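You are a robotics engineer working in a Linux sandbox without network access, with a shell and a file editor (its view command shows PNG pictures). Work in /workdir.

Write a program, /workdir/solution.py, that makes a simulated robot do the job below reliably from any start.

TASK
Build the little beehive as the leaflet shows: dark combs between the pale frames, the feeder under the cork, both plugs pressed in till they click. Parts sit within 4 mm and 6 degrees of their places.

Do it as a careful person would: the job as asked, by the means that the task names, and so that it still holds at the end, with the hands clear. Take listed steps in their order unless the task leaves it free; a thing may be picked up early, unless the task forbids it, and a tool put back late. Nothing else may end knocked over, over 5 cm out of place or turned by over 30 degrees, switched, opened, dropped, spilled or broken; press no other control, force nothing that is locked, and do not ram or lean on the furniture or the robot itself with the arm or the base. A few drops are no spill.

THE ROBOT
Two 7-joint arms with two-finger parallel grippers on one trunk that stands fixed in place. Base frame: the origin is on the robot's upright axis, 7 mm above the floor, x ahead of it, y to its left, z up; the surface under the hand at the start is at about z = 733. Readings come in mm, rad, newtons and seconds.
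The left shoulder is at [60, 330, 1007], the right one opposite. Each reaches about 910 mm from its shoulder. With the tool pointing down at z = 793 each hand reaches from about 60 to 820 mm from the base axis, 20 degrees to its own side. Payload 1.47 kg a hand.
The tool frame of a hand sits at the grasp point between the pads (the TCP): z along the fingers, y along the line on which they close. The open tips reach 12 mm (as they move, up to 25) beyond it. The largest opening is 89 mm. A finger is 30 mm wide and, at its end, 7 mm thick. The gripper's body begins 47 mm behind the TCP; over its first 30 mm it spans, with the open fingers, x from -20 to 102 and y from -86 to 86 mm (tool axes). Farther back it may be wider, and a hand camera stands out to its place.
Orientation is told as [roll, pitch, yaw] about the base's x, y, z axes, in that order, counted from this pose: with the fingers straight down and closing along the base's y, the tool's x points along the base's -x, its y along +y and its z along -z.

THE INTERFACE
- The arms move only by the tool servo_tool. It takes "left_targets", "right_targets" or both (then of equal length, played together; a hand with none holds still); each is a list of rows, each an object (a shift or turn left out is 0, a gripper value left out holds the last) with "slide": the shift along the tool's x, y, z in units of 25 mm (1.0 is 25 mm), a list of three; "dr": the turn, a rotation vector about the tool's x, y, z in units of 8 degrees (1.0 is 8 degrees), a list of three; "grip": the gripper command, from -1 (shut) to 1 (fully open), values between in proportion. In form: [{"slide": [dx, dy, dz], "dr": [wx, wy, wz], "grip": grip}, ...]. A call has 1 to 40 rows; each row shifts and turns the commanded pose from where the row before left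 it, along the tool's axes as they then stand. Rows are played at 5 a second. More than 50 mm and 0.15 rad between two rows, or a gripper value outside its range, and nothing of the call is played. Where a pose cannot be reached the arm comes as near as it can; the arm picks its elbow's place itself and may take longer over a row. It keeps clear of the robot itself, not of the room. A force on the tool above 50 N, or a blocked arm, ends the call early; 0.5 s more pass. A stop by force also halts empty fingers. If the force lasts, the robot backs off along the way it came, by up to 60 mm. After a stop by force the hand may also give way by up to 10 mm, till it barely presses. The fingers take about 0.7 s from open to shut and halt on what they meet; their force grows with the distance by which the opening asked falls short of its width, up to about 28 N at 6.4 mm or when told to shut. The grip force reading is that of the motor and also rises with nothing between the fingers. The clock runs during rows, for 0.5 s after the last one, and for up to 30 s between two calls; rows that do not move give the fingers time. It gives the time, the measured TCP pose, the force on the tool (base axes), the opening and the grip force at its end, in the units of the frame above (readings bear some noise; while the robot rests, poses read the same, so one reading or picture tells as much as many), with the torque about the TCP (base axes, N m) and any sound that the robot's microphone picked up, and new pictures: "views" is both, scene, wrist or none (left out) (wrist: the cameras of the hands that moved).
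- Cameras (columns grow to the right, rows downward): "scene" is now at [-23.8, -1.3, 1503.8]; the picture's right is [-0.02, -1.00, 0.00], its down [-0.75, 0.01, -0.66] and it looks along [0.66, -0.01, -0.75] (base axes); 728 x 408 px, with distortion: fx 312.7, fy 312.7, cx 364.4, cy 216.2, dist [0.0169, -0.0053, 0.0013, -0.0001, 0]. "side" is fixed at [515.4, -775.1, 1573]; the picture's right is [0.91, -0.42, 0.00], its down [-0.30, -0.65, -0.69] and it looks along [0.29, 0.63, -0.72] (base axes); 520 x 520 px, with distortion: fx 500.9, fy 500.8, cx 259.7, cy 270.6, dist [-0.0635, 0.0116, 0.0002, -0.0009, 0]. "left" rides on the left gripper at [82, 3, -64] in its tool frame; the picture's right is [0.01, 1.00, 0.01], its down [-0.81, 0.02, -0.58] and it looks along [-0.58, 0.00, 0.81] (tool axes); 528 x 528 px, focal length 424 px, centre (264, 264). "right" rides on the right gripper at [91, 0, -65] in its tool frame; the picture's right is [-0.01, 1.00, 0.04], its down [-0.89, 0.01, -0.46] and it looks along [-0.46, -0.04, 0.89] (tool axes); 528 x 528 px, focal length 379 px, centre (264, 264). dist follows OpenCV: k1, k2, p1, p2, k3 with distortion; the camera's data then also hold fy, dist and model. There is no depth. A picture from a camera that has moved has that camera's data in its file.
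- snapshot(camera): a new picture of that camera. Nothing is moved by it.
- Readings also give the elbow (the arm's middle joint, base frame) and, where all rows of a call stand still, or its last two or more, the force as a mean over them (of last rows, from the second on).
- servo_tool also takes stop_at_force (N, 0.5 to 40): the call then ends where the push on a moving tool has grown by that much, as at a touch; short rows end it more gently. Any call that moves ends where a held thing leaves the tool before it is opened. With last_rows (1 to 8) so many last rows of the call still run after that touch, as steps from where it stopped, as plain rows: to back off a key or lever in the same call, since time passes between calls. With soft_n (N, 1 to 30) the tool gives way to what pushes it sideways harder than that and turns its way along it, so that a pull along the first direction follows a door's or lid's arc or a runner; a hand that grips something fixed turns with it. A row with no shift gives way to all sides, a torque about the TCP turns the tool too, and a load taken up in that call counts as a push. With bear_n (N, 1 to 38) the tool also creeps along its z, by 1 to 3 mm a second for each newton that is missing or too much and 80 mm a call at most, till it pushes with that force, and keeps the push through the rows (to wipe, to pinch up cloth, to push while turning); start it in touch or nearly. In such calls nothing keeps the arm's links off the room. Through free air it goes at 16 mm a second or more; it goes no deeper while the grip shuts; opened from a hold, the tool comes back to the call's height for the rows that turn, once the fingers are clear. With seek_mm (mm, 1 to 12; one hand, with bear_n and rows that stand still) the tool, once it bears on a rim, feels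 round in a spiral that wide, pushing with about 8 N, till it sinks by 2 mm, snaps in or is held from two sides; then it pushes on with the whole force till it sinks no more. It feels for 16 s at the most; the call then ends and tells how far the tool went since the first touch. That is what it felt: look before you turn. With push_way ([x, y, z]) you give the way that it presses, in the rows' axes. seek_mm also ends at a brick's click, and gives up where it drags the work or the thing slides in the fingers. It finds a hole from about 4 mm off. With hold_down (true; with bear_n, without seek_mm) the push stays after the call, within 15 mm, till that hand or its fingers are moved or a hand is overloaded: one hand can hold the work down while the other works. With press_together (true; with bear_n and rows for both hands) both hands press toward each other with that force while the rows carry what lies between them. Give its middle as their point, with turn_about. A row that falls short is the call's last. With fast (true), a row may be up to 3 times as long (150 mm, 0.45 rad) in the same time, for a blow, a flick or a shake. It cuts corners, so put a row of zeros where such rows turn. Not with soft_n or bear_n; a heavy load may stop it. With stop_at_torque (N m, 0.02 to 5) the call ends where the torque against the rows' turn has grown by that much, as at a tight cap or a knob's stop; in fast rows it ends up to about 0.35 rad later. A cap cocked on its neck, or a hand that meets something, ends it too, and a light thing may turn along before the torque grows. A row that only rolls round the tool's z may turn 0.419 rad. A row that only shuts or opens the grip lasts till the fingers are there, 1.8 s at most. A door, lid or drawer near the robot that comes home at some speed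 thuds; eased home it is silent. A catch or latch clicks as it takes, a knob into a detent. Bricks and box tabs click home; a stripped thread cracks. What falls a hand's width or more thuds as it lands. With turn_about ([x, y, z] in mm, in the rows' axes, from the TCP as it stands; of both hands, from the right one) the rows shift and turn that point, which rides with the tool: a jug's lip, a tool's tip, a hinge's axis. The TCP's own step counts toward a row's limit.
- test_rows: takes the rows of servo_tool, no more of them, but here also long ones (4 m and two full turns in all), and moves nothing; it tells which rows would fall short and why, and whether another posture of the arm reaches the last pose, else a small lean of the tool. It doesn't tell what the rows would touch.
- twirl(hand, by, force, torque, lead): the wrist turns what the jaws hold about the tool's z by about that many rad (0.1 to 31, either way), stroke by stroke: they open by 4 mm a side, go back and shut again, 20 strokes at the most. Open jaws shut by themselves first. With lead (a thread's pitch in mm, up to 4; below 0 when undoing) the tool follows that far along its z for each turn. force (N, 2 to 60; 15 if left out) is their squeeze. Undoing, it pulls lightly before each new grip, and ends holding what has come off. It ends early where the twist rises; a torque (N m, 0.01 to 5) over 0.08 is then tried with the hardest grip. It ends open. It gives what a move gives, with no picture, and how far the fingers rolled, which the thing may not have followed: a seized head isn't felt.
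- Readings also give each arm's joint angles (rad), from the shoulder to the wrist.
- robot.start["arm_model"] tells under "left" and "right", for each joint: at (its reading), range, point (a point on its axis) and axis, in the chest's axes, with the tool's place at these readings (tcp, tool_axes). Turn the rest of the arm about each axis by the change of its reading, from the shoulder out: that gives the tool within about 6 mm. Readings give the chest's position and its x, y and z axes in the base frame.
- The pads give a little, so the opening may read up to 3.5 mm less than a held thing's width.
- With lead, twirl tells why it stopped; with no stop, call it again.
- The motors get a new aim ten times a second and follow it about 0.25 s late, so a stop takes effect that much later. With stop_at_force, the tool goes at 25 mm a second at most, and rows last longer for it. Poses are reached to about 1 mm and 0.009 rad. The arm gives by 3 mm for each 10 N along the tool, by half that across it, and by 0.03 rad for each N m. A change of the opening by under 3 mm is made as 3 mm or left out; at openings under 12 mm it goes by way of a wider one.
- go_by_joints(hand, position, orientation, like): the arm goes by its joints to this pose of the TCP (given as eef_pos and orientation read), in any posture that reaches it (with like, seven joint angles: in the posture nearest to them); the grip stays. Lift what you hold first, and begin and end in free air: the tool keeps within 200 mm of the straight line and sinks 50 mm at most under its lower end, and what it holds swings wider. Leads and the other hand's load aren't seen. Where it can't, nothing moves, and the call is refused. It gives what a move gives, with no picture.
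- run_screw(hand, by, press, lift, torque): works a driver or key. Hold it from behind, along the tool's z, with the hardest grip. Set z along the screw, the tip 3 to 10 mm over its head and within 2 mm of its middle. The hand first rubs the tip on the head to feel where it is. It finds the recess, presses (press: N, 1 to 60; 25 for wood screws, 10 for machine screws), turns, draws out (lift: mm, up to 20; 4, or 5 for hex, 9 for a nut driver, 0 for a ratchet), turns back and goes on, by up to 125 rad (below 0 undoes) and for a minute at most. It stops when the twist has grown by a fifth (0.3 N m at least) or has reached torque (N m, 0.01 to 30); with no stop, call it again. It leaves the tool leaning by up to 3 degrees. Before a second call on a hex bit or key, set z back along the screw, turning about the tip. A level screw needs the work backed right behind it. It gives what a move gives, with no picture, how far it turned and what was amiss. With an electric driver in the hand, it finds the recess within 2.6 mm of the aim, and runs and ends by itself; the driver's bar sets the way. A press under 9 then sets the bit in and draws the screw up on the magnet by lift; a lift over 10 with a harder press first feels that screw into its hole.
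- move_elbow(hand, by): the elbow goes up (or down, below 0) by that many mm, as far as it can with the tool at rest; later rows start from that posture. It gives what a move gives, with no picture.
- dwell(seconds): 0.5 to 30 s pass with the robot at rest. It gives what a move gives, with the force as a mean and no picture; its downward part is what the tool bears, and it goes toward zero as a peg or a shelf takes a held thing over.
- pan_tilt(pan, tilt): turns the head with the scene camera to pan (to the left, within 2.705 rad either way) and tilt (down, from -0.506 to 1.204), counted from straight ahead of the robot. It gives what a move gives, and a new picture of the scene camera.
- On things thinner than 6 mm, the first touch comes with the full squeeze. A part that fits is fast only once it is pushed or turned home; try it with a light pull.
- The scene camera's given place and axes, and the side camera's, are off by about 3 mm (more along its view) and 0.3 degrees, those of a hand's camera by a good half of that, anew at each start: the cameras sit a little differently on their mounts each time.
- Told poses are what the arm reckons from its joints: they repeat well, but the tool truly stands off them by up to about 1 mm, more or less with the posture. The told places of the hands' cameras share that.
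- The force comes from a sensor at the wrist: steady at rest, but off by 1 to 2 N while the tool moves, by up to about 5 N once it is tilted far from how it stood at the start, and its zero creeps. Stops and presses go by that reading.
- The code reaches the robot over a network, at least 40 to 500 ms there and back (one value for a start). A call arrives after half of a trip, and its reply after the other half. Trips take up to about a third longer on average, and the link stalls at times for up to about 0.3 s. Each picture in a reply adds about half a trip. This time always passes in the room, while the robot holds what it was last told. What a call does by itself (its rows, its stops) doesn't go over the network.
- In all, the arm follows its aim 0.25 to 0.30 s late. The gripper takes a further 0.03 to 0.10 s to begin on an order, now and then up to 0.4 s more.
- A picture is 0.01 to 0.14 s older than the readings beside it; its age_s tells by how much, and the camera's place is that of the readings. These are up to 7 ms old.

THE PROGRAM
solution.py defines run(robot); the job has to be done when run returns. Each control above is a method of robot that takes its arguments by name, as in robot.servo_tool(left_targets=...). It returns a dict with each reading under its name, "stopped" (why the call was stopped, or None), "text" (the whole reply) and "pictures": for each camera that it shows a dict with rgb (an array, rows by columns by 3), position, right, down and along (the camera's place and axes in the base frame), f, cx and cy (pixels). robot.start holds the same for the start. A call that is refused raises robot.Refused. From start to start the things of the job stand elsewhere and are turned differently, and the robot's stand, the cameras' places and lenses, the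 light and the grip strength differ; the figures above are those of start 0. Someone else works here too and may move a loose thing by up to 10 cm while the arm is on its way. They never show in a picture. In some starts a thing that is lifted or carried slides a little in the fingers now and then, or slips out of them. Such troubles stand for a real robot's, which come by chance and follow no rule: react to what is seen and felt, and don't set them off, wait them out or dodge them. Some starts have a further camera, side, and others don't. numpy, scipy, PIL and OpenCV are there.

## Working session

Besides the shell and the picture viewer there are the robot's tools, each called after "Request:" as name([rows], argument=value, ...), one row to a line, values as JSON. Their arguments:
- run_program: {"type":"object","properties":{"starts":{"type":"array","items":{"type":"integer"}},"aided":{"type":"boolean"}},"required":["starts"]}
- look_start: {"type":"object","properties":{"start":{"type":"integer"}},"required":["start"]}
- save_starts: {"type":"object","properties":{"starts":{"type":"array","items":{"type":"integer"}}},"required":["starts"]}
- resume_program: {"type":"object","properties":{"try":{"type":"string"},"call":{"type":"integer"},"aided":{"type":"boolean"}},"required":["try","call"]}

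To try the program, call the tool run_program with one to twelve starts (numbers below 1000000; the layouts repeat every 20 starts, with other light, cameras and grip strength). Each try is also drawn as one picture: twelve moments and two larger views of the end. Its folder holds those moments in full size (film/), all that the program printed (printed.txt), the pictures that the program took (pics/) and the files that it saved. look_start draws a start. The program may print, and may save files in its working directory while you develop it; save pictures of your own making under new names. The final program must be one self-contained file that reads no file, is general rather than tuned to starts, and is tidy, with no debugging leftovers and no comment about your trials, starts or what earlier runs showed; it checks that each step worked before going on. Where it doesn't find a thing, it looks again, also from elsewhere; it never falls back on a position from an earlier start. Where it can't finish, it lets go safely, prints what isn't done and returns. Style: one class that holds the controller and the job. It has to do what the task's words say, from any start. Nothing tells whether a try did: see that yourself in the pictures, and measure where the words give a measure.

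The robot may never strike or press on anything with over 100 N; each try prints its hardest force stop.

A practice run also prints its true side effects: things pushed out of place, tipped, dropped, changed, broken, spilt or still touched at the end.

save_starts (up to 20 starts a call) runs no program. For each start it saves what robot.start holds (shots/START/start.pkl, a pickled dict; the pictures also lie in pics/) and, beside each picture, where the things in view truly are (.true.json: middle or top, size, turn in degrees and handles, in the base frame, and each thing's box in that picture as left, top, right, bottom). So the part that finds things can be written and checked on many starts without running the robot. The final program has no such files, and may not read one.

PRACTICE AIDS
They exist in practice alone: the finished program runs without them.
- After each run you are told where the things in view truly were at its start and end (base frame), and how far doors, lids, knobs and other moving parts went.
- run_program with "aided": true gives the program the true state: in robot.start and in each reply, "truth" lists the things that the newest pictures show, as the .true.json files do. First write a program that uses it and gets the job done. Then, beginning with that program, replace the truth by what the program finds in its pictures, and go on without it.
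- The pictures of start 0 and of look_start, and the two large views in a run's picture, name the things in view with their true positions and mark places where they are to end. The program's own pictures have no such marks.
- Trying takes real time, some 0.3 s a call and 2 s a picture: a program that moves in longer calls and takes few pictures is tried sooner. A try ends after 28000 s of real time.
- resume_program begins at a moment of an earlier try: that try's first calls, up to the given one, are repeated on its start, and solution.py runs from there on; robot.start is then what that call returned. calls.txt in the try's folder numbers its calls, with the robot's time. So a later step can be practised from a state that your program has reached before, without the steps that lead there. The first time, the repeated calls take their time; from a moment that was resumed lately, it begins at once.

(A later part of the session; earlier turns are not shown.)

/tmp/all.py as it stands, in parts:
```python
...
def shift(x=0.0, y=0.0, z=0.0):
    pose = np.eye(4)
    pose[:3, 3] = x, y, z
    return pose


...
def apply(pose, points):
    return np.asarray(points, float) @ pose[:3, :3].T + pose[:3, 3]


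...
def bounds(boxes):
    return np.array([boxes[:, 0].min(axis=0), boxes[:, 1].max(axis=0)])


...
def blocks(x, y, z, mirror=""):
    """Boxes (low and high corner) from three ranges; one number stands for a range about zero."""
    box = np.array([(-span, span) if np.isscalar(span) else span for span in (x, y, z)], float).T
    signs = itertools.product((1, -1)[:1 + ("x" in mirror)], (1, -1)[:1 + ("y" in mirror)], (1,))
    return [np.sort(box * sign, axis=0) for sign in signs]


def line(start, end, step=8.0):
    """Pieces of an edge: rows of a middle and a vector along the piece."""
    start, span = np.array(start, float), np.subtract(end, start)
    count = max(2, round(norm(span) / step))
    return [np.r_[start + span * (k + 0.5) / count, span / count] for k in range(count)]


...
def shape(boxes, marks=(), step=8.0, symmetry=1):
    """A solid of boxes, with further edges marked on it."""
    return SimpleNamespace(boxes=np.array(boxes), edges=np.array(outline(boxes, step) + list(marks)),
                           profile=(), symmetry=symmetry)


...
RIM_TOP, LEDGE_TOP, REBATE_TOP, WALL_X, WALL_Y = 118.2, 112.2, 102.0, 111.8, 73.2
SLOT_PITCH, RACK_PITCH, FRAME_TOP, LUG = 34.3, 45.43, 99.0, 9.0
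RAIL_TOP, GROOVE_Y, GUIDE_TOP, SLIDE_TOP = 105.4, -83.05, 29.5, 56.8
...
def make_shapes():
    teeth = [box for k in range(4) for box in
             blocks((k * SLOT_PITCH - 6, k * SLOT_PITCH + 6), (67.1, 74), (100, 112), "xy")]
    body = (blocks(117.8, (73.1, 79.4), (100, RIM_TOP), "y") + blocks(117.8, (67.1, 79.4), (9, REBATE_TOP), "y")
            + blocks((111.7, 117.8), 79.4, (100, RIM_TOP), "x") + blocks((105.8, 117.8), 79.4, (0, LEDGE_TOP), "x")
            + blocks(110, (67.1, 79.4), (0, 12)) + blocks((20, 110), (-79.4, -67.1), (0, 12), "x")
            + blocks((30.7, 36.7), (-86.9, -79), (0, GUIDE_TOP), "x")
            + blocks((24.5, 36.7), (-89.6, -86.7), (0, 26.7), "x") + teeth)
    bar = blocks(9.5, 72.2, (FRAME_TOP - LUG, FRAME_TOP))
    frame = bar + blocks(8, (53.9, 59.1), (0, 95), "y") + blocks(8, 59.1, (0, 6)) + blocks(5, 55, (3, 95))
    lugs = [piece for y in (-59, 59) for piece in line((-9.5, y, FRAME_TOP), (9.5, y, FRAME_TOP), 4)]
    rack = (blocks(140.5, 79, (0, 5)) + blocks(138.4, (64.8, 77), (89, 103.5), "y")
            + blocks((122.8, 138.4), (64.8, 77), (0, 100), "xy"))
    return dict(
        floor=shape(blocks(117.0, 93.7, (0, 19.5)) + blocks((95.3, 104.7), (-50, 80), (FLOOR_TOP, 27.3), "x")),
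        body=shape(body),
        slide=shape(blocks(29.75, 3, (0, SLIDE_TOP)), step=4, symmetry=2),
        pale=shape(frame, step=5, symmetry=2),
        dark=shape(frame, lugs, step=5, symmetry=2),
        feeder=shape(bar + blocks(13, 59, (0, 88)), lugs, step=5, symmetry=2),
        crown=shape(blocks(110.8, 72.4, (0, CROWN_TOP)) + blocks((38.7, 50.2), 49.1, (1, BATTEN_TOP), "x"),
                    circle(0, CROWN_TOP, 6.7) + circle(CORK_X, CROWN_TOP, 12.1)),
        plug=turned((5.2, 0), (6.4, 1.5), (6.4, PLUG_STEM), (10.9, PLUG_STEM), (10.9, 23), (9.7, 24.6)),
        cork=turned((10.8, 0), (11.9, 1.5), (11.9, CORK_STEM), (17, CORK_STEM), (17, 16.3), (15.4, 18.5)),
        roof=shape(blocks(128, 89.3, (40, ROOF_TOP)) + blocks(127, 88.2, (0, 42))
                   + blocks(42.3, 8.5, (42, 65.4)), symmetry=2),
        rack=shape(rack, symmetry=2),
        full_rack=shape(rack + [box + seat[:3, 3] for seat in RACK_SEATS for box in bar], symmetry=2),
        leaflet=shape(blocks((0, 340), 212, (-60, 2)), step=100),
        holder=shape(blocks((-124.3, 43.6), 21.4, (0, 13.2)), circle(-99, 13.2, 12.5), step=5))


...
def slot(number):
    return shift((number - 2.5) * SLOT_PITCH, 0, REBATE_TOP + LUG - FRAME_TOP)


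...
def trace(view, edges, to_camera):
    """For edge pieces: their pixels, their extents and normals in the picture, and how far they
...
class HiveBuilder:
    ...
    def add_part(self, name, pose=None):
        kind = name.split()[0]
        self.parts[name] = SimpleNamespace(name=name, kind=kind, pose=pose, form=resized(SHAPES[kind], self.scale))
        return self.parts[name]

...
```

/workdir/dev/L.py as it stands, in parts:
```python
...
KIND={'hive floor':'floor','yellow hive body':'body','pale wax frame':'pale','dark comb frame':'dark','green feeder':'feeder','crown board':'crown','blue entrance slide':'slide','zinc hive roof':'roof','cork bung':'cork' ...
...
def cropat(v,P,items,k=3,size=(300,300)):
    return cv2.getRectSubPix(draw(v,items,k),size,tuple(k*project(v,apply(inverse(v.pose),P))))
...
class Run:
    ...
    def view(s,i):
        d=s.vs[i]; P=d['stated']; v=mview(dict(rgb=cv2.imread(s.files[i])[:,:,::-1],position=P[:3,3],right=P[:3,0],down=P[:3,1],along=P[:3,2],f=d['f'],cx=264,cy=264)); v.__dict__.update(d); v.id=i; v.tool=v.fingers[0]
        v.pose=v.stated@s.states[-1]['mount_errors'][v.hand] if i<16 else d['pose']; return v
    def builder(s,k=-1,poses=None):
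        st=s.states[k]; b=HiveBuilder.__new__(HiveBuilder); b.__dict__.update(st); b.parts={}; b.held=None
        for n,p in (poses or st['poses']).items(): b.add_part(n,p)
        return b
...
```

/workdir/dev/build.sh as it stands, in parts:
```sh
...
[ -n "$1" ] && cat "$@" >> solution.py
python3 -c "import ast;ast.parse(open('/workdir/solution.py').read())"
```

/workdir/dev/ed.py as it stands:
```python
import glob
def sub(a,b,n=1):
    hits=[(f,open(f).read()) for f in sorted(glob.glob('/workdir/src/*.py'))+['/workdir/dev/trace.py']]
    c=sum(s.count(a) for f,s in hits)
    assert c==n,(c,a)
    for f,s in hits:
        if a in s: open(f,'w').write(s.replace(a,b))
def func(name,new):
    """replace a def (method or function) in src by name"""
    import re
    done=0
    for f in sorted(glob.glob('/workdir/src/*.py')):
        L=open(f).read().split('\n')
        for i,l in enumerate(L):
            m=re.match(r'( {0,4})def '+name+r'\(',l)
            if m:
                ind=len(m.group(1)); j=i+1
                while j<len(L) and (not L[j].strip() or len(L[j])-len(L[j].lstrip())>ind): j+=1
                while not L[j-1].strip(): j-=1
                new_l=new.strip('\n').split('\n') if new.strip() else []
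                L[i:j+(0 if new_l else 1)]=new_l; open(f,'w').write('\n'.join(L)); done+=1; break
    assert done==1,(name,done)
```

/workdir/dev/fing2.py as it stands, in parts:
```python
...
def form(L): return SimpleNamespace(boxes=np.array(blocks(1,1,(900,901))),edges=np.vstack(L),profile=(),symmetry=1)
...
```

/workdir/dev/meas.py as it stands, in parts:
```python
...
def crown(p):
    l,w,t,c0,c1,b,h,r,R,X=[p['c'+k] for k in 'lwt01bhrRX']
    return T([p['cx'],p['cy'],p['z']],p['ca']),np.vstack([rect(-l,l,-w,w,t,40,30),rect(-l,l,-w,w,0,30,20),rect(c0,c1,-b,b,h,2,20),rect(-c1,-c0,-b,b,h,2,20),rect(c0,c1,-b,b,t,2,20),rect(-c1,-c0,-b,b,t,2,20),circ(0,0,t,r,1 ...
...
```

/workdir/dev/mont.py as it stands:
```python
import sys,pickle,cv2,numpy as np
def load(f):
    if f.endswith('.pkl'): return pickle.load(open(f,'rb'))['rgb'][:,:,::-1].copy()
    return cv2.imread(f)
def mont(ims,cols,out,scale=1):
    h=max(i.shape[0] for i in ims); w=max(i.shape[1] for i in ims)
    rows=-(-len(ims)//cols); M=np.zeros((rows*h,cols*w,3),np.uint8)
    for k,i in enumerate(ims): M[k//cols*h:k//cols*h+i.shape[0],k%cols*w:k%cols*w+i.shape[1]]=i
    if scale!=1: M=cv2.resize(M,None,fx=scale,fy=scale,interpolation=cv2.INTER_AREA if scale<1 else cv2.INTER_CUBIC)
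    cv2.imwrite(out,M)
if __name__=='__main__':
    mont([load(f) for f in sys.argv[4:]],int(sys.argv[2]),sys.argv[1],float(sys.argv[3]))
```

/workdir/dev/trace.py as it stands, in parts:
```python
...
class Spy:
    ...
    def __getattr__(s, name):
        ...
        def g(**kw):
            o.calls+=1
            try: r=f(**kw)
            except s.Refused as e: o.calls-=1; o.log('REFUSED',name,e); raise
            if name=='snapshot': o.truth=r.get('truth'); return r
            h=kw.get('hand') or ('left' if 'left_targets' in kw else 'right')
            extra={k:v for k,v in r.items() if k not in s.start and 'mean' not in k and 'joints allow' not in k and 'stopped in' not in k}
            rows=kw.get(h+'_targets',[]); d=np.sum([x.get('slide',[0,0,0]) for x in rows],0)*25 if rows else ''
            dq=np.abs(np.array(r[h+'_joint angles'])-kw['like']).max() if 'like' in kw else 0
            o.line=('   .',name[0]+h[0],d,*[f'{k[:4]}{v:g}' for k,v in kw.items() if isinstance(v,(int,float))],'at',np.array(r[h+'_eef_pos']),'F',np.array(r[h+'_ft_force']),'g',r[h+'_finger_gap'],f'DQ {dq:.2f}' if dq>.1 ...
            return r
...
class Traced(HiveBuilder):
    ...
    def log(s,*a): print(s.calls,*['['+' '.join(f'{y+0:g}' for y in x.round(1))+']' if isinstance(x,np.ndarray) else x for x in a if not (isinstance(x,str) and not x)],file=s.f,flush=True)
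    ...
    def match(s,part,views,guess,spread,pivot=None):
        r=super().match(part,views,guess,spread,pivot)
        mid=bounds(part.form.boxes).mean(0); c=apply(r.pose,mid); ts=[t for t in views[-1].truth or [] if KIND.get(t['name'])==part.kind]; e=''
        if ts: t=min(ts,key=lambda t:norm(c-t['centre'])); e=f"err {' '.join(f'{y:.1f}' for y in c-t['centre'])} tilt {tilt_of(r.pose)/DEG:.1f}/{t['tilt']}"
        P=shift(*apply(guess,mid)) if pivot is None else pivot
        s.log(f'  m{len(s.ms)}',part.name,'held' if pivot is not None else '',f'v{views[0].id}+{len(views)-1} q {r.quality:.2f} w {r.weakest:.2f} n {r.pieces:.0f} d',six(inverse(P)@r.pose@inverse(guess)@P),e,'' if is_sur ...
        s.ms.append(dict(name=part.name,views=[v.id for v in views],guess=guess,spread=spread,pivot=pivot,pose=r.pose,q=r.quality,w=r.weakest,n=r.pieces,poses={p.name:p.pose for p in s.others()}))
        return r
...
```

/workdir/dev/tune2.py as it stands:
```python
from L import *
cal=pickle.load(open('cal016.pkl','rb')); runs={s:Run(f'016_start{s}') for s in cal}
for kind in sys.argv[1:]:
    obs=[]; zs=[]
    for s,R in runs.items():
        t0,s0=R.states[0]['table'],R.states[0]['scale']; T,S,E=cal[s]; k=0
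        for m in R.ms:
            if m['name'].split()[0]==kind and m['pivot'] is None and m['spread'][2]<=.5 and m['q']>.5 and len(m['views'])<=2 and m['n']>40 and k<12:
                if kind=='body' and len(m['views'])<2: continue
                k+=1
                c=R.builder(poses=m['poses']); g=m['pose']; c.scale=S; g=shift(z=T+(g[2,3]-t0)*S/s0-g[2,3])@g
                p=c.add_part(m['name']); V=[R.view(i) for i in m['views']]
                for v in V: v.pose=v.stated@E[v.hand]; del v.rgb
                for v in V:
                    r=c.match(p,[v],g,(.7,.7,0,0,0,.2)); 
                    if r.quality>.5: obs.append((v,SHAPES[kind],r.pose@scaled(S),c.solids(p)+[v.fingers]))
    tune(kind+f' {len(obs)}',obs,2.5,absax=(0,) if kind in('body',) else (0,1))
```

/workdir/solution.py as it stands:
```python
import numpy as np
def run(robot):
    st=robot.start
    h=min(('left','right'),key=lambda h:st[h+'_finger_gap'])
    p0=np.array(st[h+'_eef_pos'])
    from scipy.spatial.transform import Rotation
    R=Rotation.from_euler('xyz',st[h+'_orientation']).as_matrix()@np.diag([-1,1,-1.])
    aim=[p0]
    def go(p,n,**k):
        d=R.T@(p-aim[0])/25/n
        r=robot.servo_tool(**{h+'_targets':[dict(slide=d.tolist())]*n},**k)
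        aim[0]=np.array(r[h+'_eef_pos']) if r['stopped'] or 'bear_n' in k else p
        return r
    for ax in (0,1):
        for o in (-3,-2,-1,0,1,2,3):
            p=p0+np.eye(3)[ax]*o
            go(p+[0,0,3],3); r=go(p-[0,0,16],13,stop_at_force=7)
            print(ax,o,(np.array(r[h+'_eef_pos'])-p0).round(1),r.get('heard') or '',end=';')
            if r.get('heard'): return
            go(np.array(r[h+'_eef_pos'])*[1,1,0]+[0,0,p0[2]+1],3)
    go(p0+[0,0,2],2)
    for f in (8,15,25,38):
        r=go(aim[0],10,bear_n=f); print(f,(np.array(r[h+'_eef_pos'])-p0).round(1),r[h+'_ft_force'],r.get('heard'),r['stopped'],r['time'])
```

Request:
resume_program(try="016_start13", call=359)

```text
start 13: the program ran to its end; ended at 642 s after 59 calls; force stops 0; side effects: hive cover is still touched; picture: runs/018_start13/film.png
truly, at the start (base frame, mm): hive floor middle [481.0, -39.0, 748.0], turned 95.0 degrees; yellow hive body middle [811.0, -411.0, 792.0], turned -76.0 degrees; pale wax frame middle [605.0, -430.0, 798.0], turned -97.0 degrees; dark comb frame middle [631.0, -204.0, 798.0], turned -97.0 degrees; dark comb frame middle [610.0, -385.0, 798.0], turned -97.0 degrees; dark comb frame middle [615.0, -339.0, 798.0], turned -97.0 degrees; pale wax frame middle [621.0, -294.0, 798.0], turned -97.0 degrees; green feeder middle [626.0, -249.0, 798.0], turned -97.0 degrees; crown board middle [709.0, -46.0, 743.0], turned -174.0 degrees; blue entrance slide middle [611.0, 222.0, 762.0], turned -97.0 degrees; zinc hive roof middle [815.0, 368.0, 767.0], turned 180.0 degrees; cork bung middle [517.0, 160.0, 742.0], turned 24.0 degrees; red cell plug middle [624.0, 156.0, 745.0], turned -14.0 degrees
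truly, at the end (base frame, mm): hive floor middle [466.0, -17.0, 748.0], turned 95.0 degrees; yellow hive body middle [456.0, -18.0, 814.0], turned 95.0 degrees; pale wax frame middle [446.0, 33.0, 817.0], turned 95.0 degrees; dark comb frame middle [455.0, -71.0, 817.0], turned -85.0 degrees; dark comb frame middle [452.0, -37.0, 817.0], turned -85.0 degrees; dark comb frame middle [449.0, -1.0, 817.0], turned 95.0 degrees; pale wax frame middle [459.0, -105.0, 817.0], turned -85.0 degrees; green feeder middle [443.0, 67.0, 817.0], turned 95.0 degrees; crown board middle [450.0, -18.0, 878.0], turned 95.0 degrees; blue entrance slide middle [534.0, -11.0, 784.0], turned -85.0 degrees; zinc hive roof middle [815.0, 368.0, 767.0], turned 180.0 degrees; cork bung middle [517.0, 160.0, 742.0], turned 24.0 degrees; red cell plug middle [450.0, -18.0, 874.0], turned -158.0 degrees
['stopped', 'text', 'time', 'chest position', 'chest axes', 'head pan, tilt', 'pictures', 'arm_model']
0 -4 [-3.  -0.7 -2.7] [-0.4, 0.4, 1.3] 
0 -3 [-3.5  0.3 -2.5] [-0.1, 0.4, 0.6] 
0 -2 [-1.7 -0.4 -2.8] [0.0, 0.2, 0.4] 
0 -1 [-1.1  0.1 -2.7] [0.0, 0.6, 0.5] 
0 0 [ 0.   0.3 -2.8] [-0.3, 0.6, 1.9] 
0 1 [ 0.9  0.1 -2.5] [-0.5, 0.4, 1.1] 
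0 2 [ 1.7 -0.2 -2.6] [-1.5, 1.1, 4.2] 
0 3 [ 3.2 -0.4 -2.6] [-0.3, 0.5, 1.0] 
0 4 [ 4.1  0.3 -2.5] [-0.7, 0.4, 1.1] 
1 -4 [ 0.  -4.2 -2.7] [-0.6, 0.5, 1.2] 
1 -3 [ 0.  -3.  -2.7] [-0.5, 0.7, 1.3] 
1 -2 [-0.2 -2.  -2.6] [-0.6, 0.8, 1.1] 
1 -1 [ 0.  -1.  -2.8] [-0.9, 0.6, 1.2] 
1 0 [-0.2 -0.2 -2.8] [-0.1, 0.6, 0.1] 
1 1 [ 0.   0.5 -2.6] [-0.1, 0.6, 0.4] 
1 2 [ 0.2  2.5 -2.4] [-0.1, 0.3, 0.5] 
1 3 [-0.3  2.3 -2.6] [-0.4, 0.3, 2.6] 
1 4 [-0.3  4.8 -2.5] [-0.1, 0.4, 0.4] 
8 [ 0.6 -0.4 -2.8] [-2.2, 3.0, 8.1] None None 634.8
15 [ 1.7  0.2 -3.6] [-4.0, 5.9, 15.3] None None 637.4
25 [ 2.7 -0.2 -4.1] [-6.2, 8.6, 26.1] None None 640.8
38 [ 2.6  0.  -2.9] [-0.9, 0.2, 0.6] None stopped in row 1 (left hand): the held thing left the tool; the commanded pose is now the measured one 641.5
```

```bash
cd /workdir && grep -n "bear" runs/016_start13/calls.txt | cut -c1-120; sed -n '354,359p;387,392p' runs/016_start13/calls.txt | cut -c1-120; python3 - <<'E'
s=open('/workdir/dev/trace.py').read()
s=s.replace("except s.Refused as e: o.log('REFUSED',name,e); raise","except s.Refused as e: o.calls-=1; o.log('REFUSED',name,e); raise")
open('/workdir/dev/trace.py','w').write(s)
s=open('/workdir/solution.py').read()
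s=s.replace("(-4,-3,-2,-1,0,1,2,3,4)","(-3,-2,-1,0,1,2,3)").replace("r[h+'_ft_force'],r.get('heard') or '')","r.get('heard') or '',end=';')").replace("    print([k for k in st if 'left' not in k and 'right' not in k])\n","")
open('/workdir/solution.py','w').write(s)
E
```

```text
354 526.8 s servo_tool
355 526.8 s snapshot
356 528.1 s servo_tool
357 530.2 s servo_tool
358 547.6 s servo_tool
359 549.2 s servo_tool
387 586.1 s servo_tool
388 586.2 s snapshot
389 587.4 s servo_tool
390 588.9 s servo_tool
391 602.1 s servo_tool
392 603.3 s servo_tool
```

Request:
resume_program(try="016_start13", call=389)

```text
start 13: the program ran to its end; ended at 667 s after 47 calls; force stops 1, the hardest at 50 N; side effects: hive body is still touched; hive cork is still touched; picture: runs/019_start13/film.png
truly, at the start (base frame, mm): hive floor middle [481.0, -39.0, 748.0], turned 95.0 degrees; yellow hive body middle [811.0, -411.0, 792.0], turned -76.0 degrees; pale wax frame middle [605.0, -430.0, 798.0], turned -97.0 degrees; dark comb frame middle [631.0, -204.0, 798.0], turned -97.0 degrees; dark comb frame middle [610.0, -385.0, 798.0], turned -97.0 degrees; dark comb frame middle [615.0, -339.0, 798.0], turned -97.0 degrees; pale wax frame middle [621.0, -294.0, 798.0], turned -97.0 degrees; green feeder middle [626.0, -249.0, 798.0], turned -97.0 degrees; crown board middle [709.0, -46.0, 743.0], turned -174.0 degrees; blue entrance slide middle [611.0, 222.0, 762.0], turned -97.0 degrees; zinc hive roof middle [815.0, 368.0, 767.0], turned 180.0 degrees; cork bung middle [517.0, 160.0, 742.0], turned 24.0 degrees; red cell plug middle [624.0, 156.0, 745.0], turned -14.0 degrees
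truly, at the end (base frame, mm): hive floor middle [467.0, -17.0, 748.0], turned 95.0 degrees; yellow hive body middle [458.0, -18.0, 814.0], turned 95.0 degrees; green feeder middle [445.0, 68.0, 817.0], turned 95.0 degrees; crown board middle [454.0, -19.0, 878.0], turned 95.0 degrees; blue entrance slide middle [535.0, -12.0, 784.0], turned -86.0 degrees; zinc hive roof middle [815.0, 368.0, 767.0], turned 180.0 degrees; cork bung middle [444.0, 67.0, 881.0], turned -30.0 degrees; red cell plug middle [454.0, -19.0, 874.0], turned -159.0 degrees
0 -3 [-2.4  0.4 -3.1] ;0 -2 [-2.3  0.2 -2.8] ;0 -1 [-0.6  0.4 -3.1] ;0 0 [-0.1  0.1 -2.9] ;0 1 [ 1.6  0.5 -3.2] ;0 2 [ 2.2  0.2 -3.1] ;0 3 [ 3.   0.2 -3.1] ;1 -3 [ 0.9 -4.  -2.5] ;1 -2 [ 0.3 -1.7 -2.8] ;1 -1 [ 0.7 -0.5 -2.8] ;1 0 [ 0.   0.6 -2.9] ;1 1 [ 0.2  0.5 -3. ] ;1 2 [ 0.2  2.3 -2.6] ;1 3 [ 0.9  3.6 -2.3] ;8 [-0.4 -0.6 -3. ] [-1.5, -2.7, 6.9] None None 660.2
15 [ 1.8  0.9 -4.7] [0.4, -2.1, 14.7] None None 662.8
25 [ 2.   0.7 -5.3] [-4.0, -5.9, 24.7] None None 665.4
38 [  2.1   1.1 -10.6] [-0.1, -1.1, 2.1] None stopped in row 4 (right hand): the force on the tool passed its limit at 50 N (the readings are from after the stop); the commanded pose is now the measured one 666.7
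```

Request:
resume_program(try="016_start13", call=356)

```text
start 13: the program ran to its end; ended at 621 s after 47 calls; force stops 0; side effects: hive cover is still touched; hive cell is still touched; picture: runs/020_start13/film.png
truly, at the start (base frame, mm): hive floor middle [481.0, -39.0, 748.0], turned 95.0 degrees; yellow hive body middle [811.0, -411.0, 792.0], turned -76.0 degrees; pale wax frame middle [605.0, -430.0, 798.0], turned -97.0 degrees; dark comb frame middle [631.0, -204.0, 798.0], turned -97.0 degrees; dark comb frame middle [610.0, -385.0, 798.0], turned -97.0 degrees; dark comb frame middle [615.0, -339.0, 798.0], turned -97.0 degrees; pale wax frame middle [621.0, -294.0, 798.0], turned -97.0 degrees; green feeder middle [626.0, -249.0, 798.0], turned -97.0 degrees; crown board middle [709.0, -46.0, 743.0], turned -174.0 degrees; blue entrance slide middle [611.0, 222.0, 762.0], turned -97.0 degrees; zinc hive roof middle [815.0, 368.0, 767.0], turned 180.0 degrees; cork bung middle [517.0, 160.0, 742.0], turned 24.0 degrees; red cell plug middle [624.0, 156.0, 745.0], turned -14.0 degrees
truly, at the end (base frame, mm): hive floor middle [466.0, -17.0, 748.0], turned 95.0 degrees; yellow hive body middle [456.0, -18.0, 814.0], turned 95.0 degrees; pale wax frame middle [446.0, 33.0, 817.0], turned 95.0 degrees; dark comb frame middle [455.0, -70.0, 817.0], turned -85.0 degrees; dark comb frame middle [452.0, -36.0, 817.0], turned -85.0 degrees; dark comb frame middle [449.0, -1.0, 817.0], turned 95.0 degrees; pale wax frame middle [459.0, -104.0, 817.0], turned -85.0 degrees; green feeder middle [443.0, 68.0, 817.0], turned 95.0 degrees; crown board middle [451.0, -17.0, 878.0], turned 95.0 degrees; blue entrance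 slide middle [534.0, -11.0, 784.0], turned -85.0 degrees; zinc hive roof middle [815.0, 368.0, 767.0], turned 180.0 degrees; cork bung middle [517.0, 160.0, 742.0], turned 24.0 degrees; red cell plug middle [455.0, -21.0, 886.0], turned -156.0 degrees
0 -3 [ -2.9   0.1 -13.5] ;0 -2 [ -2.5  -0.1 -13.7] ;0 -1 [ -2.6   0.  -13.6] ;0 0 [ -2.7  -0.2 -13.6] ;0 1 [ -2.6   0.3 -13.5] ;0 2 [ 1.9 -0.4 -3. ] ;0 3 [ 3.3  0.1 -3. ] ;1 -3 [-0.2 -3.1 -2.7] ;1 -2 [-0.2 -2.2 -3. ] ;1 -1 [-0.2 -1.1 -2.9] ;1 0 [ 0.1  0.4 -3. ] ;1 1 [ -1.4   0.5 -13.6] ;1 2 [ -1.5   1.4 -13.7] ;1 3 [ -2.4   2.4 -13.8] ;8 [ 0.7  0.  -3. ] [-0.9, 1.7, 7.8] None None 613.6
15 [ 0.9 -0.4 -3.1] [-2.7, 3.1, 15.2] None None 616.2
25 [ 1.5 -0.9 -3.1] [-6.2, 6.3, 24.6] None None 618.8
38 [  3.1  -3.6 -17.1] [-5.2, 5.5, 37.5] None None 621.4
```

```bash
cd /workdir && cat > solution.py <<'E'
import numpy as np
from scipy.spatial.transform import Rotation
def run(robot):
    st=robot.start
    h=min(('left','right'),key=lambda h:st[h+'_finger_gap'])
    p0=np.array(st[h+'_eef_pos']); o0=np.array(st[h+'_orientation'])
    R=Rotation.from_euler('xyz',st[h+'_orientation']).as_matrix()@np.diag([-1,1,-1.])
    aim=[p0]
    def go(p,n,grip=None,say=1,**k):
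        d=R.T@(p-aim[0])/25/n
        r=robot.servo_tool(**{h+'_targets':[dict(slide=d.tolist(),**({} if grip is None else dict(grip=grip)))]*n},**k)
        aim[0]=np.array(r[h+'_eef_pos']) if r['stopped'] or 'bear_n' in k or 'soft_n' in k else p
        if k and say: print(k,(np.array(r[h+'_eef_pos'])-p0).round(1),np.degrees(r[h+'_orientation']-o0).round(1),r[h+'_ft_force'],r.get('heard') or '',(r['stopped'] or '')[28:75],r['time'])
        return r
    p=p0+([-1,0,0] if h=='right' else [1,0,0])
    go(p+[0,0,2],2); go(p-[0,0,14],11,stop_at_force=5)
    for f in (10,10,18,18): go(aim[0],8,bear_n=f,soft_n=2)
    go(aim[0],2,grip=0); q=aim[0].copy(); go(q+[0,0,28],4); go(aim[0],2,grip=-1)
    go(q,19,stop_at_force=5)
    for f in (15,25,32,38): go(aim[0],8,bear_n=f)
    go(aim[0]+[0,0,40],5)
E
```

```text
(no output)
```

Request:
resume_program(try="016_start13", call=389)

```text
start 13: the program ran to its end; ended at 620 s after 15 calls; force stops 0; side effects: the hand isn't clear of hive cork; picture: runs/021_start13/film.png
truly, at the start (base frame, mm): hive floor middle [481.0, -39.0, 748.0], turned 95.0 degrees; yellow hive body middle [811.0, -411.0, 792.0], turned -76.0 degrees; pale wax frame middle [605.0, -430.0, 798.0], turned -97.0 degrees; dark comb frame middle [631.0, -204.0, 798.0], turned -97.0 degrees; dark comb frame middle [610.0, -385.0, 798.0], turned -97.0 degrees; dark comb frame middle [615.0, -339.0, 798.0], turned -97.0 degrees; pale wax frame middle [621.0, -294.0, 798.0], turned -97.0 degrees; green feeder middle [626.0, -249.0, 798.0], turned -97.0 degrees; crown board middle [709.0, -46.0, 743.0], turned -174.0 degrees; blue entrance slide middle [611.0, 222.0, 762.0], turned -97.0 degrees; zinc hive roof middle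 [815.0, 368.0, 767.0], turned 180.0 degrees; cork bung middle [517.0, 160.0, 742.0], turned 24.0 degrees; red cell plug middle [624.0, 156.0, 745.0], turned -14.0 degrees
truly, at the end (base frame, mm): hive floor middle [467.0, -16.0, 748.0], turned 95.0 degrees; yellow hive body middle [456.0, -17.0, 814.0], turned 95.0 degrees; pale wax frame middle [446.0, 34.0, 817.0], turned 95.0 degrees; green feeder middle [443.0, 68.0, 817.0], turned 95.0 degrees; crown board middle [450.0, -18.0, 878.0], turned 95.0 degrees; blue entrance slide middle [534.0, -10.0, 784.0], turned -85.0 degrees; zinc hive roof middle [815.0, 368.0, 767.0], turned 180.0 degrees; cork bung middle [443.0, 69.0, 877.0], turned -33.0 degrees; red cell plug middle [450.0, -18.0, 874.0], turned -158.0 degrees
{'stop_at_force': 5} [-1.   0.2 -2.4] [0. 0. 0.] [0.4, -0.3, 0.4]  ): the force on the tool changed by as much as  594.1
{'bear_n': 10, 'soft_n': 2} [-0.6  0.6 -2.7] [0.  0.4 0. ] [0.3, 0.0, 8.7]   596.3
{'bear_n': 10, 'soft_n': 2} [-0.6  0.6 -2.8] [0.  0.4 0. ] [-0.1, -0.3, 10.2]   598.5
{'bear_n': 18, 'soft_n': 2} [-0.4  0.8 -3.1] [-0.1  0.7  0. ] [0.2, -1.7, 17.8]   600.7
{'bear_n': 18, 'soft_n': 2} [-0.4  0.8 -3.1] [-0.1  0.7  0. ] [0.3, -0.2, 19.0]   602.9
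{'stop_at_force': 5} [-2.6 -2.4  5.8] [ 0.  -0.2  0. ] [-0.1, -0.5, 1.1]  ): the force on the tool changed by as much as  609.9
{'bear_n': 15} [-2.2 -2.5  5. ] [0.  0.2 0. ] [-2.7, -4.4, 15.1]   612.1
{'bear_n': 25} [-1.  -3.4  3.4] [-0.1  0.2  0. ] [-5.4, -8.9, 25.0]   614.3
{'bear_n': 32} [-0.6 -2.3  0.4] [-0.2  0.9  0. ] [-6.3, -9.7, 32.4] snap  616.5
{'bear_n': 38} [-0.4 -1.9  0.3] [-0.2  1.   0. ] [-8.5, -11.8, 38.7]   618.7
```

Request:
resume_program(try="016_start13", call=356)

```text
start 13: the program ran to its end; ended at 565 s after 15 calls; force stops 0; side effects: the hand isn't clear of hive cell; picture: runs/022_start13/film.png
truly, at the start (base frame, mm): hive floor middle [481.0, -39.0, 748.0], turned 95.0 degrees; yellow hive body middle [811.0, -411.0, 792.0], turned -76.0 degrees; pale wax frame middle [605.0, -430.0, 798.0], turned -97.0 degrees; dark comb frame middle [631.0, -204.0, 798.0], turned -97.0 degrees; dark comb frame middle [610.0, -385.0, 798.0], turned -97.0 degrees; dark comb frame middle [615.0, -339.0, 798.0], turned -97.0 degrees; pale wax frame middle [621.0, -294.0, 798.0], turned -97.0 degrees; green feeder middle [626.0, -249.0, 798.0], turned -97.0 degrees; crown board middle [709.0, -46.0, 743.0], turned -174.0 degrees; blue entrance slide middle [611.0, 222.0, 762.0], turned -97.0 degrees; zinc hive roof middle [815.0, 368.0, 767.0], turned 180.0 degrees; cork bung middle [517.0, 160.0, 742.0], turned 24.0 degrees; red cell plug middle [624.0, 156.0, 745.0], turned -14.0 degrees
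truly, at the end (base frame, mm): hive floor middle [466.0, -17.0, 748.0], turned 95.0 degrees; yellow hive body middle [457.0, -18.0, 814.0], turned 95.0 degrees; dark comb frame middle [450.0, -2.0, 817.0], turned 95.0 degrees; green feeder middle [444.0, 67.0, 817.0], turned 95.0 degrees; crown board middle [452.0, -19.0, 878.0], turned 95.0 degrees; blue entrance slide middle [534.0, -11.0, 784.0], turned -85.0 degrees; zinc hive roof middle [815.0, 368.0, 767.0], turned 180.0 degrees; cork bung middle [517.0, 160.0, 742.0], turned 24.0 degrees; red cell plug middle [449.0, -16.0, 880.0], turned -148.0 degrees
{'stop_at_force': 5} [ 1.3 -0.3 -2.8] [ 0.3 -0.3  0. ] [0.1, 0.3, 1.0]  : the force on the tool changed by as much as w 539.3
{'bear_n': 10, 'soft_n': 2} [ 1.4 -0.5 -2.9] [0.2 0.3 0. ] [-0.1, 1.1, 8.9]   541.5
{'bear_n': 10, 'soft_n': 2} [ 1.4 -0.5 -2.9] [0.2 0.3 0. ] [-0.5, 1.7, 10.5]   543.7
{'bear_n': 18, 'soft_n': 2} [ 1.1 -0.3 -2.9] [ 0.1  0.9 -0.1] [0.9, -0.2, 17.7]   545.9
{'bear_n': 18, 'soft_n': 2} [ 1.1 -0.3 -2.9] [ 0.1  0.9 -0.1] [0.6, -0.2, 17.8]   548.1
{'stop_at_force': 5} [-1.8  1.7  3.7] [ 0.3 -0.2 -0.1] [0.2, 0.5, 1.1]  : the force on the tool changed by as much as w 554.9
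{'bear_n': 15} [-1.7  1.2  3.3] [ 0.3  0.  -0.1] [-3.6, 4.8, 16.5]   557.1
{'bear_n': 25} [-1.6  1.2  3.2] [ 0.2  0.3 -0.1] [-4.4, 5.6, 24.9]   559.3
{'bear_n': 32} [-1.2  0.8  3.2] [ 0.2  0.3 -0.1] [-7.8, 8.6, 33.1]   561.5
{'bear_n': 38} [-0.5  0.5  3.1] [ 0.2  0.6 -0.1] [-7.5, 8.2, 36.9]   563.7
```

```bash
cd /workdir
python3 - <<'E'
s=open('/workdir/solution.py').read()
s=s[:s.index("    p=p0+([-1")]+'''    p=p0+[1.8,-0.5,0]
    go(p+[0,0,2],2); go(p-[0,0,14],11,stop_at_force=5)
    go(aim[0],2,grip=0); q=aim[0].copy(); go(q+[0,0,28],4); go(aim[0],2,grip=-1)
    go(q,19,stop_at_force=5)
    r=go(aim[0],10,bear_n=38)
    t=np.arange(73)*np.pi/12; pts=np.c_[np.cos(t),np.sin(t),0*t]*(1.6*t/2/np.pi)[:,None]; d=np.diff(pts,axis=0)@R/25
    for k in range(0,72,8):
        if r.get('heard'): break
        r=robot.servo_tool(**{h+'_targets':[dict(slide=x.tolist()) for x in d[k:k+8]]},bear_n=36)
        print(pts[k+8].round(1),(np.array(r[h+'_eef_pos'])-p0).round(1),r[h+'_ft_force'],r.get('heard') or '',(r['stopped'] or '')[28:75])
    go(aim[0]+[0,0,40],5)
'''
open('/workdir/solution.py','w').write(s)
E
```

```text
(no output)
```

Request:
resume_program(try="016_start13", call=389)

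```text
start 13: the program ran to its end; ended at 626 s after 17 calls; force stops 0; side effects: the hand isn't clear of hive cork; picture: runs/023_start13/film.png
truly, at the start (base frame, mm): hive floor middle [481.0, -39.0, 748.0], turned 95.0 degrees; yellow hive body middle [811.0, -411.0, 792.0], turned -76.0 degrees; pale wax frame middle [605.0, -430.0, 798.0], turned -97.0 degrees; dark comb frame middle [631.0, -204.0, 798.0], turned -97.0 degrees; dark comb frame middle [610.0, -385.0, 798.0], turned -97.0 degrees; dark comb frame middle [615.0, -339.0, 798.0], turned -97.0 degrees; pale wax frame middle [621.0, -294.0, 798.0], turned -97.0 degrees; green feeder middle [626.0, -249.0, 798.0], turned -97.0 degrees; crown board middle [709.0, -46.0, 743.0], turned -174.0 degrees; blue entrance slide middle [611.0, 222.0, 762.0], turned -97.0 degrees; zinc hive roof middle [815.0, 368.0, 767.0], turned 180.0 degrees; cork bung middle [517.0, 160.0, 742.0], turned 24.0 degrees; red cell plug middle [624.0, 156.0, 745.0], turned -14.0 degrees
truly, at the end (base frame, mm): hive floor middle [467.0, -15.0, 748.0], turned 95.0 degrees; yellow hive body middle [456.0, -16.0, 814.0], turned 95.0 degrees; pale wax frame middle [446.0, 35.0, 817.0], turned 95.0 degrees; dark comb frame middle [450.0, 1.0, 817.0], turned 95.0 degrees; green feeder middle [444.0, 69.0, 817.0], turned 95.0 degrees; crown board middle [450.0, -16.0, 878.0], turned 95.0 degrees; blue entrance slide middle [534.0, -10.0, 784.0], turned -85.0 degrees; zinc hive roof middle [815.0, 368.0, 767.0], turned 180.0 degrees; cork bung middle [443.0, 70.0, 881.0], turned -30.0 degrees; red cell plug middle [450.0, -16.0, 874.0], turned -158.0 degrees
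{'stop_at_force': 5} [ 2.1  0.  -2.4] [ 0.   0.  -0.1] [0.8, -0.1, 0.7]  ): the force on the tool changed by as much as  594.1
{'stop_at_force': 5} [3.4 0.3 7.9] [ 0.   0.4 -0.1] [0.4, -0.9, 1.1]  d): the force on the tool changed by as much as 601.9
{'bear_n': 38} [6.8 0.4 6.6] [-0.5  1.3 -0.2] [-6.7, -10.5, 39.0]   604.5
[-0.3  0.5  0. ] [6.8 0.6 6.6] [-4.8, -10.2, 37.1]  
[-0.5 -0.9  0. ] [6.9 0.6 6.6] [-4.4, -8.4, 36.4]  
[ 1.6 -0.   0. ] [7.3 0.9 6.7] [-6.7, -9.1, 37.5]  
[-1.1  1.8  0. ] [7.7 1.3 6.6] [-3.4, -10.3, 35.5]  
[-1.3 -2.3  0. ] [7.3 0.9 6.5] [-1.1, -3.4, 36.0]  
[ 3.2 -0.   0. ] [8.1 1.5 6.6] [-8.0, -8.8, 37.6]  
[-1.9  3.2  0. ] [7.7 2.  6.6] [-1.6, -10.2, 35.2]  
[-2.1 -3.7  0. ] [6.9 1.6 6.4] [1.7, -1.4, 35.8]  
[ 4.8 -0.   0. ] [8.6 2.3 6.6] [-10.2, -10.1, 38.6]
```

```bash
cd /workdir/dev && cat > e2.py <<'E'
from ed import *
# ---- models
sub('SLOT_PITCH, RACK_PITCH, FRAME_TOP, LUG = 34.3,','SLOT_PITCH, RACK_PITCH, FRAME_TOP, LUG = 34.6,')
sub('(k * SLOT_PITCH - 6, k * SLOT_PITCH + 6)','(k * SLOT_PITCH - 5.5, k * SLOT_PITCH + 5.5)')
sub('''    lugs = [piece for y in (-59, 59) for piece in line((-9.5, y, FRAME_TOP), (9.5, y, FRAME_TOP), 4)]
''','''    feeder = (blocks(9.5, (47.5, 72.1), (FRAME_TOP - LUG, FRAME_TOP), "y") + blocks(12.9, 59, (0, 87.6))
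              + blocks((6.5, 9.5), 59, (85, FRAME_TOP), "x") + blocks(9.5, (47.5, 59), (85, FRAME_TOP), "y"))

    def seams(at):
        return [piece for y in (-at, at) for piece in line((-9.5, y, FRAME_TOP), (9.5, y, FRAME_TOP), 4)]

''')
sub('dark=shape(frame, lugs, step=5, symmetry=2)','dark=shape(frame, seams(60.8), step=5, symmetry=2)')
sub('feeder=shape(bar + blocks(13, 59, (0, 88)), lugs, step=5, symmetry=2)','feeder=shape(feeder, seams(59), step=5, symmetry=2)')
sub('blocks(42.3, 8.5, (42, 65.4))','blocks(43.6, 8.5, (42, 65.6))')
sub('''    return shift((number - 2.5) * SLOT_PITCH, 0, REBATE_TOP + LUG - FRAME_TOP)''','''    """A frame's place in the body, a little toward the middle so that a finger fits beside an outer one."""
    return shift((number - 2.5) * SLOT_PITCH * 0.99, 0, REBATE_TOP + LUG - FRAME_TOP)''')
E
python3 e2.py; python3 tune2.py feeder cork plug; cat > z2.py <<'E'
from L import *
cal=pickle.load(open('cal016.pkl','rb')); ims=[]
for s in (2,6,8,11,13):
  R=Run(f'016_start{s}'); T,S,E=cal[s]
  for name in ('cork','plug'):
    m=[m for m in R.ms if m['name']==name and m['pivot'] is not None][0]
    v=R.view(m['views'][0]); v.pose=v.stated@E[v.hand]; c=R.builder(poses=m['poses']); c.scale=S; p=c.add_part(name)
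    r=c.match(p,[v],m['pose'],(2,2,3,2,2,0)); t=[t for t in v.truth if KIND.get(t['name'])==name][0]
    print(s,name,'%.3f'%S,np.array(t['size'])/S,'gap %.1f'%(2*(v.fingers[1][0,0,1]+1.5)/S),'q %.2f'%r.quality,'err',apply(r.pose,bounds(p.form.boxes).mean(0))-t['centre'])
    ims.append(cropat(v,apply(r.pose,[0,0,14]),[(p.form,r.pose,[])],2.5,(380,380)))
mont(ims[::2]+ims[1::2],5,'/workdir/v/a.png')
E
python3 z2.py
```

```text
feeder 46 x 6.5->6.4 (0.76); x 9.5->9.4 (0.71); x 12.9->12.8 (0.59); y 47.5->47.5 (0.73); y 59.0->59.0 (0.45); y 72.1->72.0 (0.59); z 0.0->0.0 (0.74); z 87.6->87.3 (0.69); z 90.0->89.3 (0.61); z 99.0->99.0 (0.75)
cork 24 r 10.8->11.5 (0.39); r 11.9->14.4 (0.23); r 15.4->15.4 (0.35); r 17.0->16.9 (0.39); z 1.5->2.4 (0.23); z 7.1->6.9 (0.46); z 16.3->16.4 (0.43); z 18.5->18.3 (0.35)
plug 16 r 6.4->6.5 (0.11); r 9.7->9.5 (0.24); r 10.9->10.9 (0.26); z 1.5->1.4 (0.11); z 12.3->12.6 (0.24); z 23.0->22.8 (0.29); z 24.6->24.4 (0.24)
2 cork 0.946 [33.83 33.83 19.03] gap 32.1 q 0.66 err [-0.66  0.63 -1.84]
2 plug 0.946 [22.2  22.2  24.32] gap 21.6 q 0.70 err [-0.88 -0.51 -1.67]
6 cork 0.996 [34.14 34.14 19.08] gap 32.9 q 0.56 err [0.24 0.89 0.04]
6 plug 0.996 [22.09 22.09 25.1 ] gap 21.7 q 0.66 err [-0.22 -1.5  -1.52]
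8 cork 0.961 [33.3  33.3  18.73] gap 32.6 q 0.53 err [-0.83 -0.05 -0.57]
8 plug 0.961 [21.85 21.85 24.98] gap 21.5 q 0.59 err [ 0.29 -2.34 -1.39]
11 cork 0.973 [33.91 33.91 18.5 ] gap 32.9 q 0.54 err [-0.69 -0.72 -0.05]
11 plug 0.973 [21.58 21.58 24.66] gap 21.8 q 0.63 err [-0.86 -0.38 -0.02]
13 cork 1.002 [33.95 33.95 18.97] gap 32.3 q 0.58 err [-0.27 -0.65 -0.38]
13 plug 1.002 [21.97 21.97 24.96] gap 21.6 q 0.60 err [ 0.07 -1.17 -1.5 ]
```

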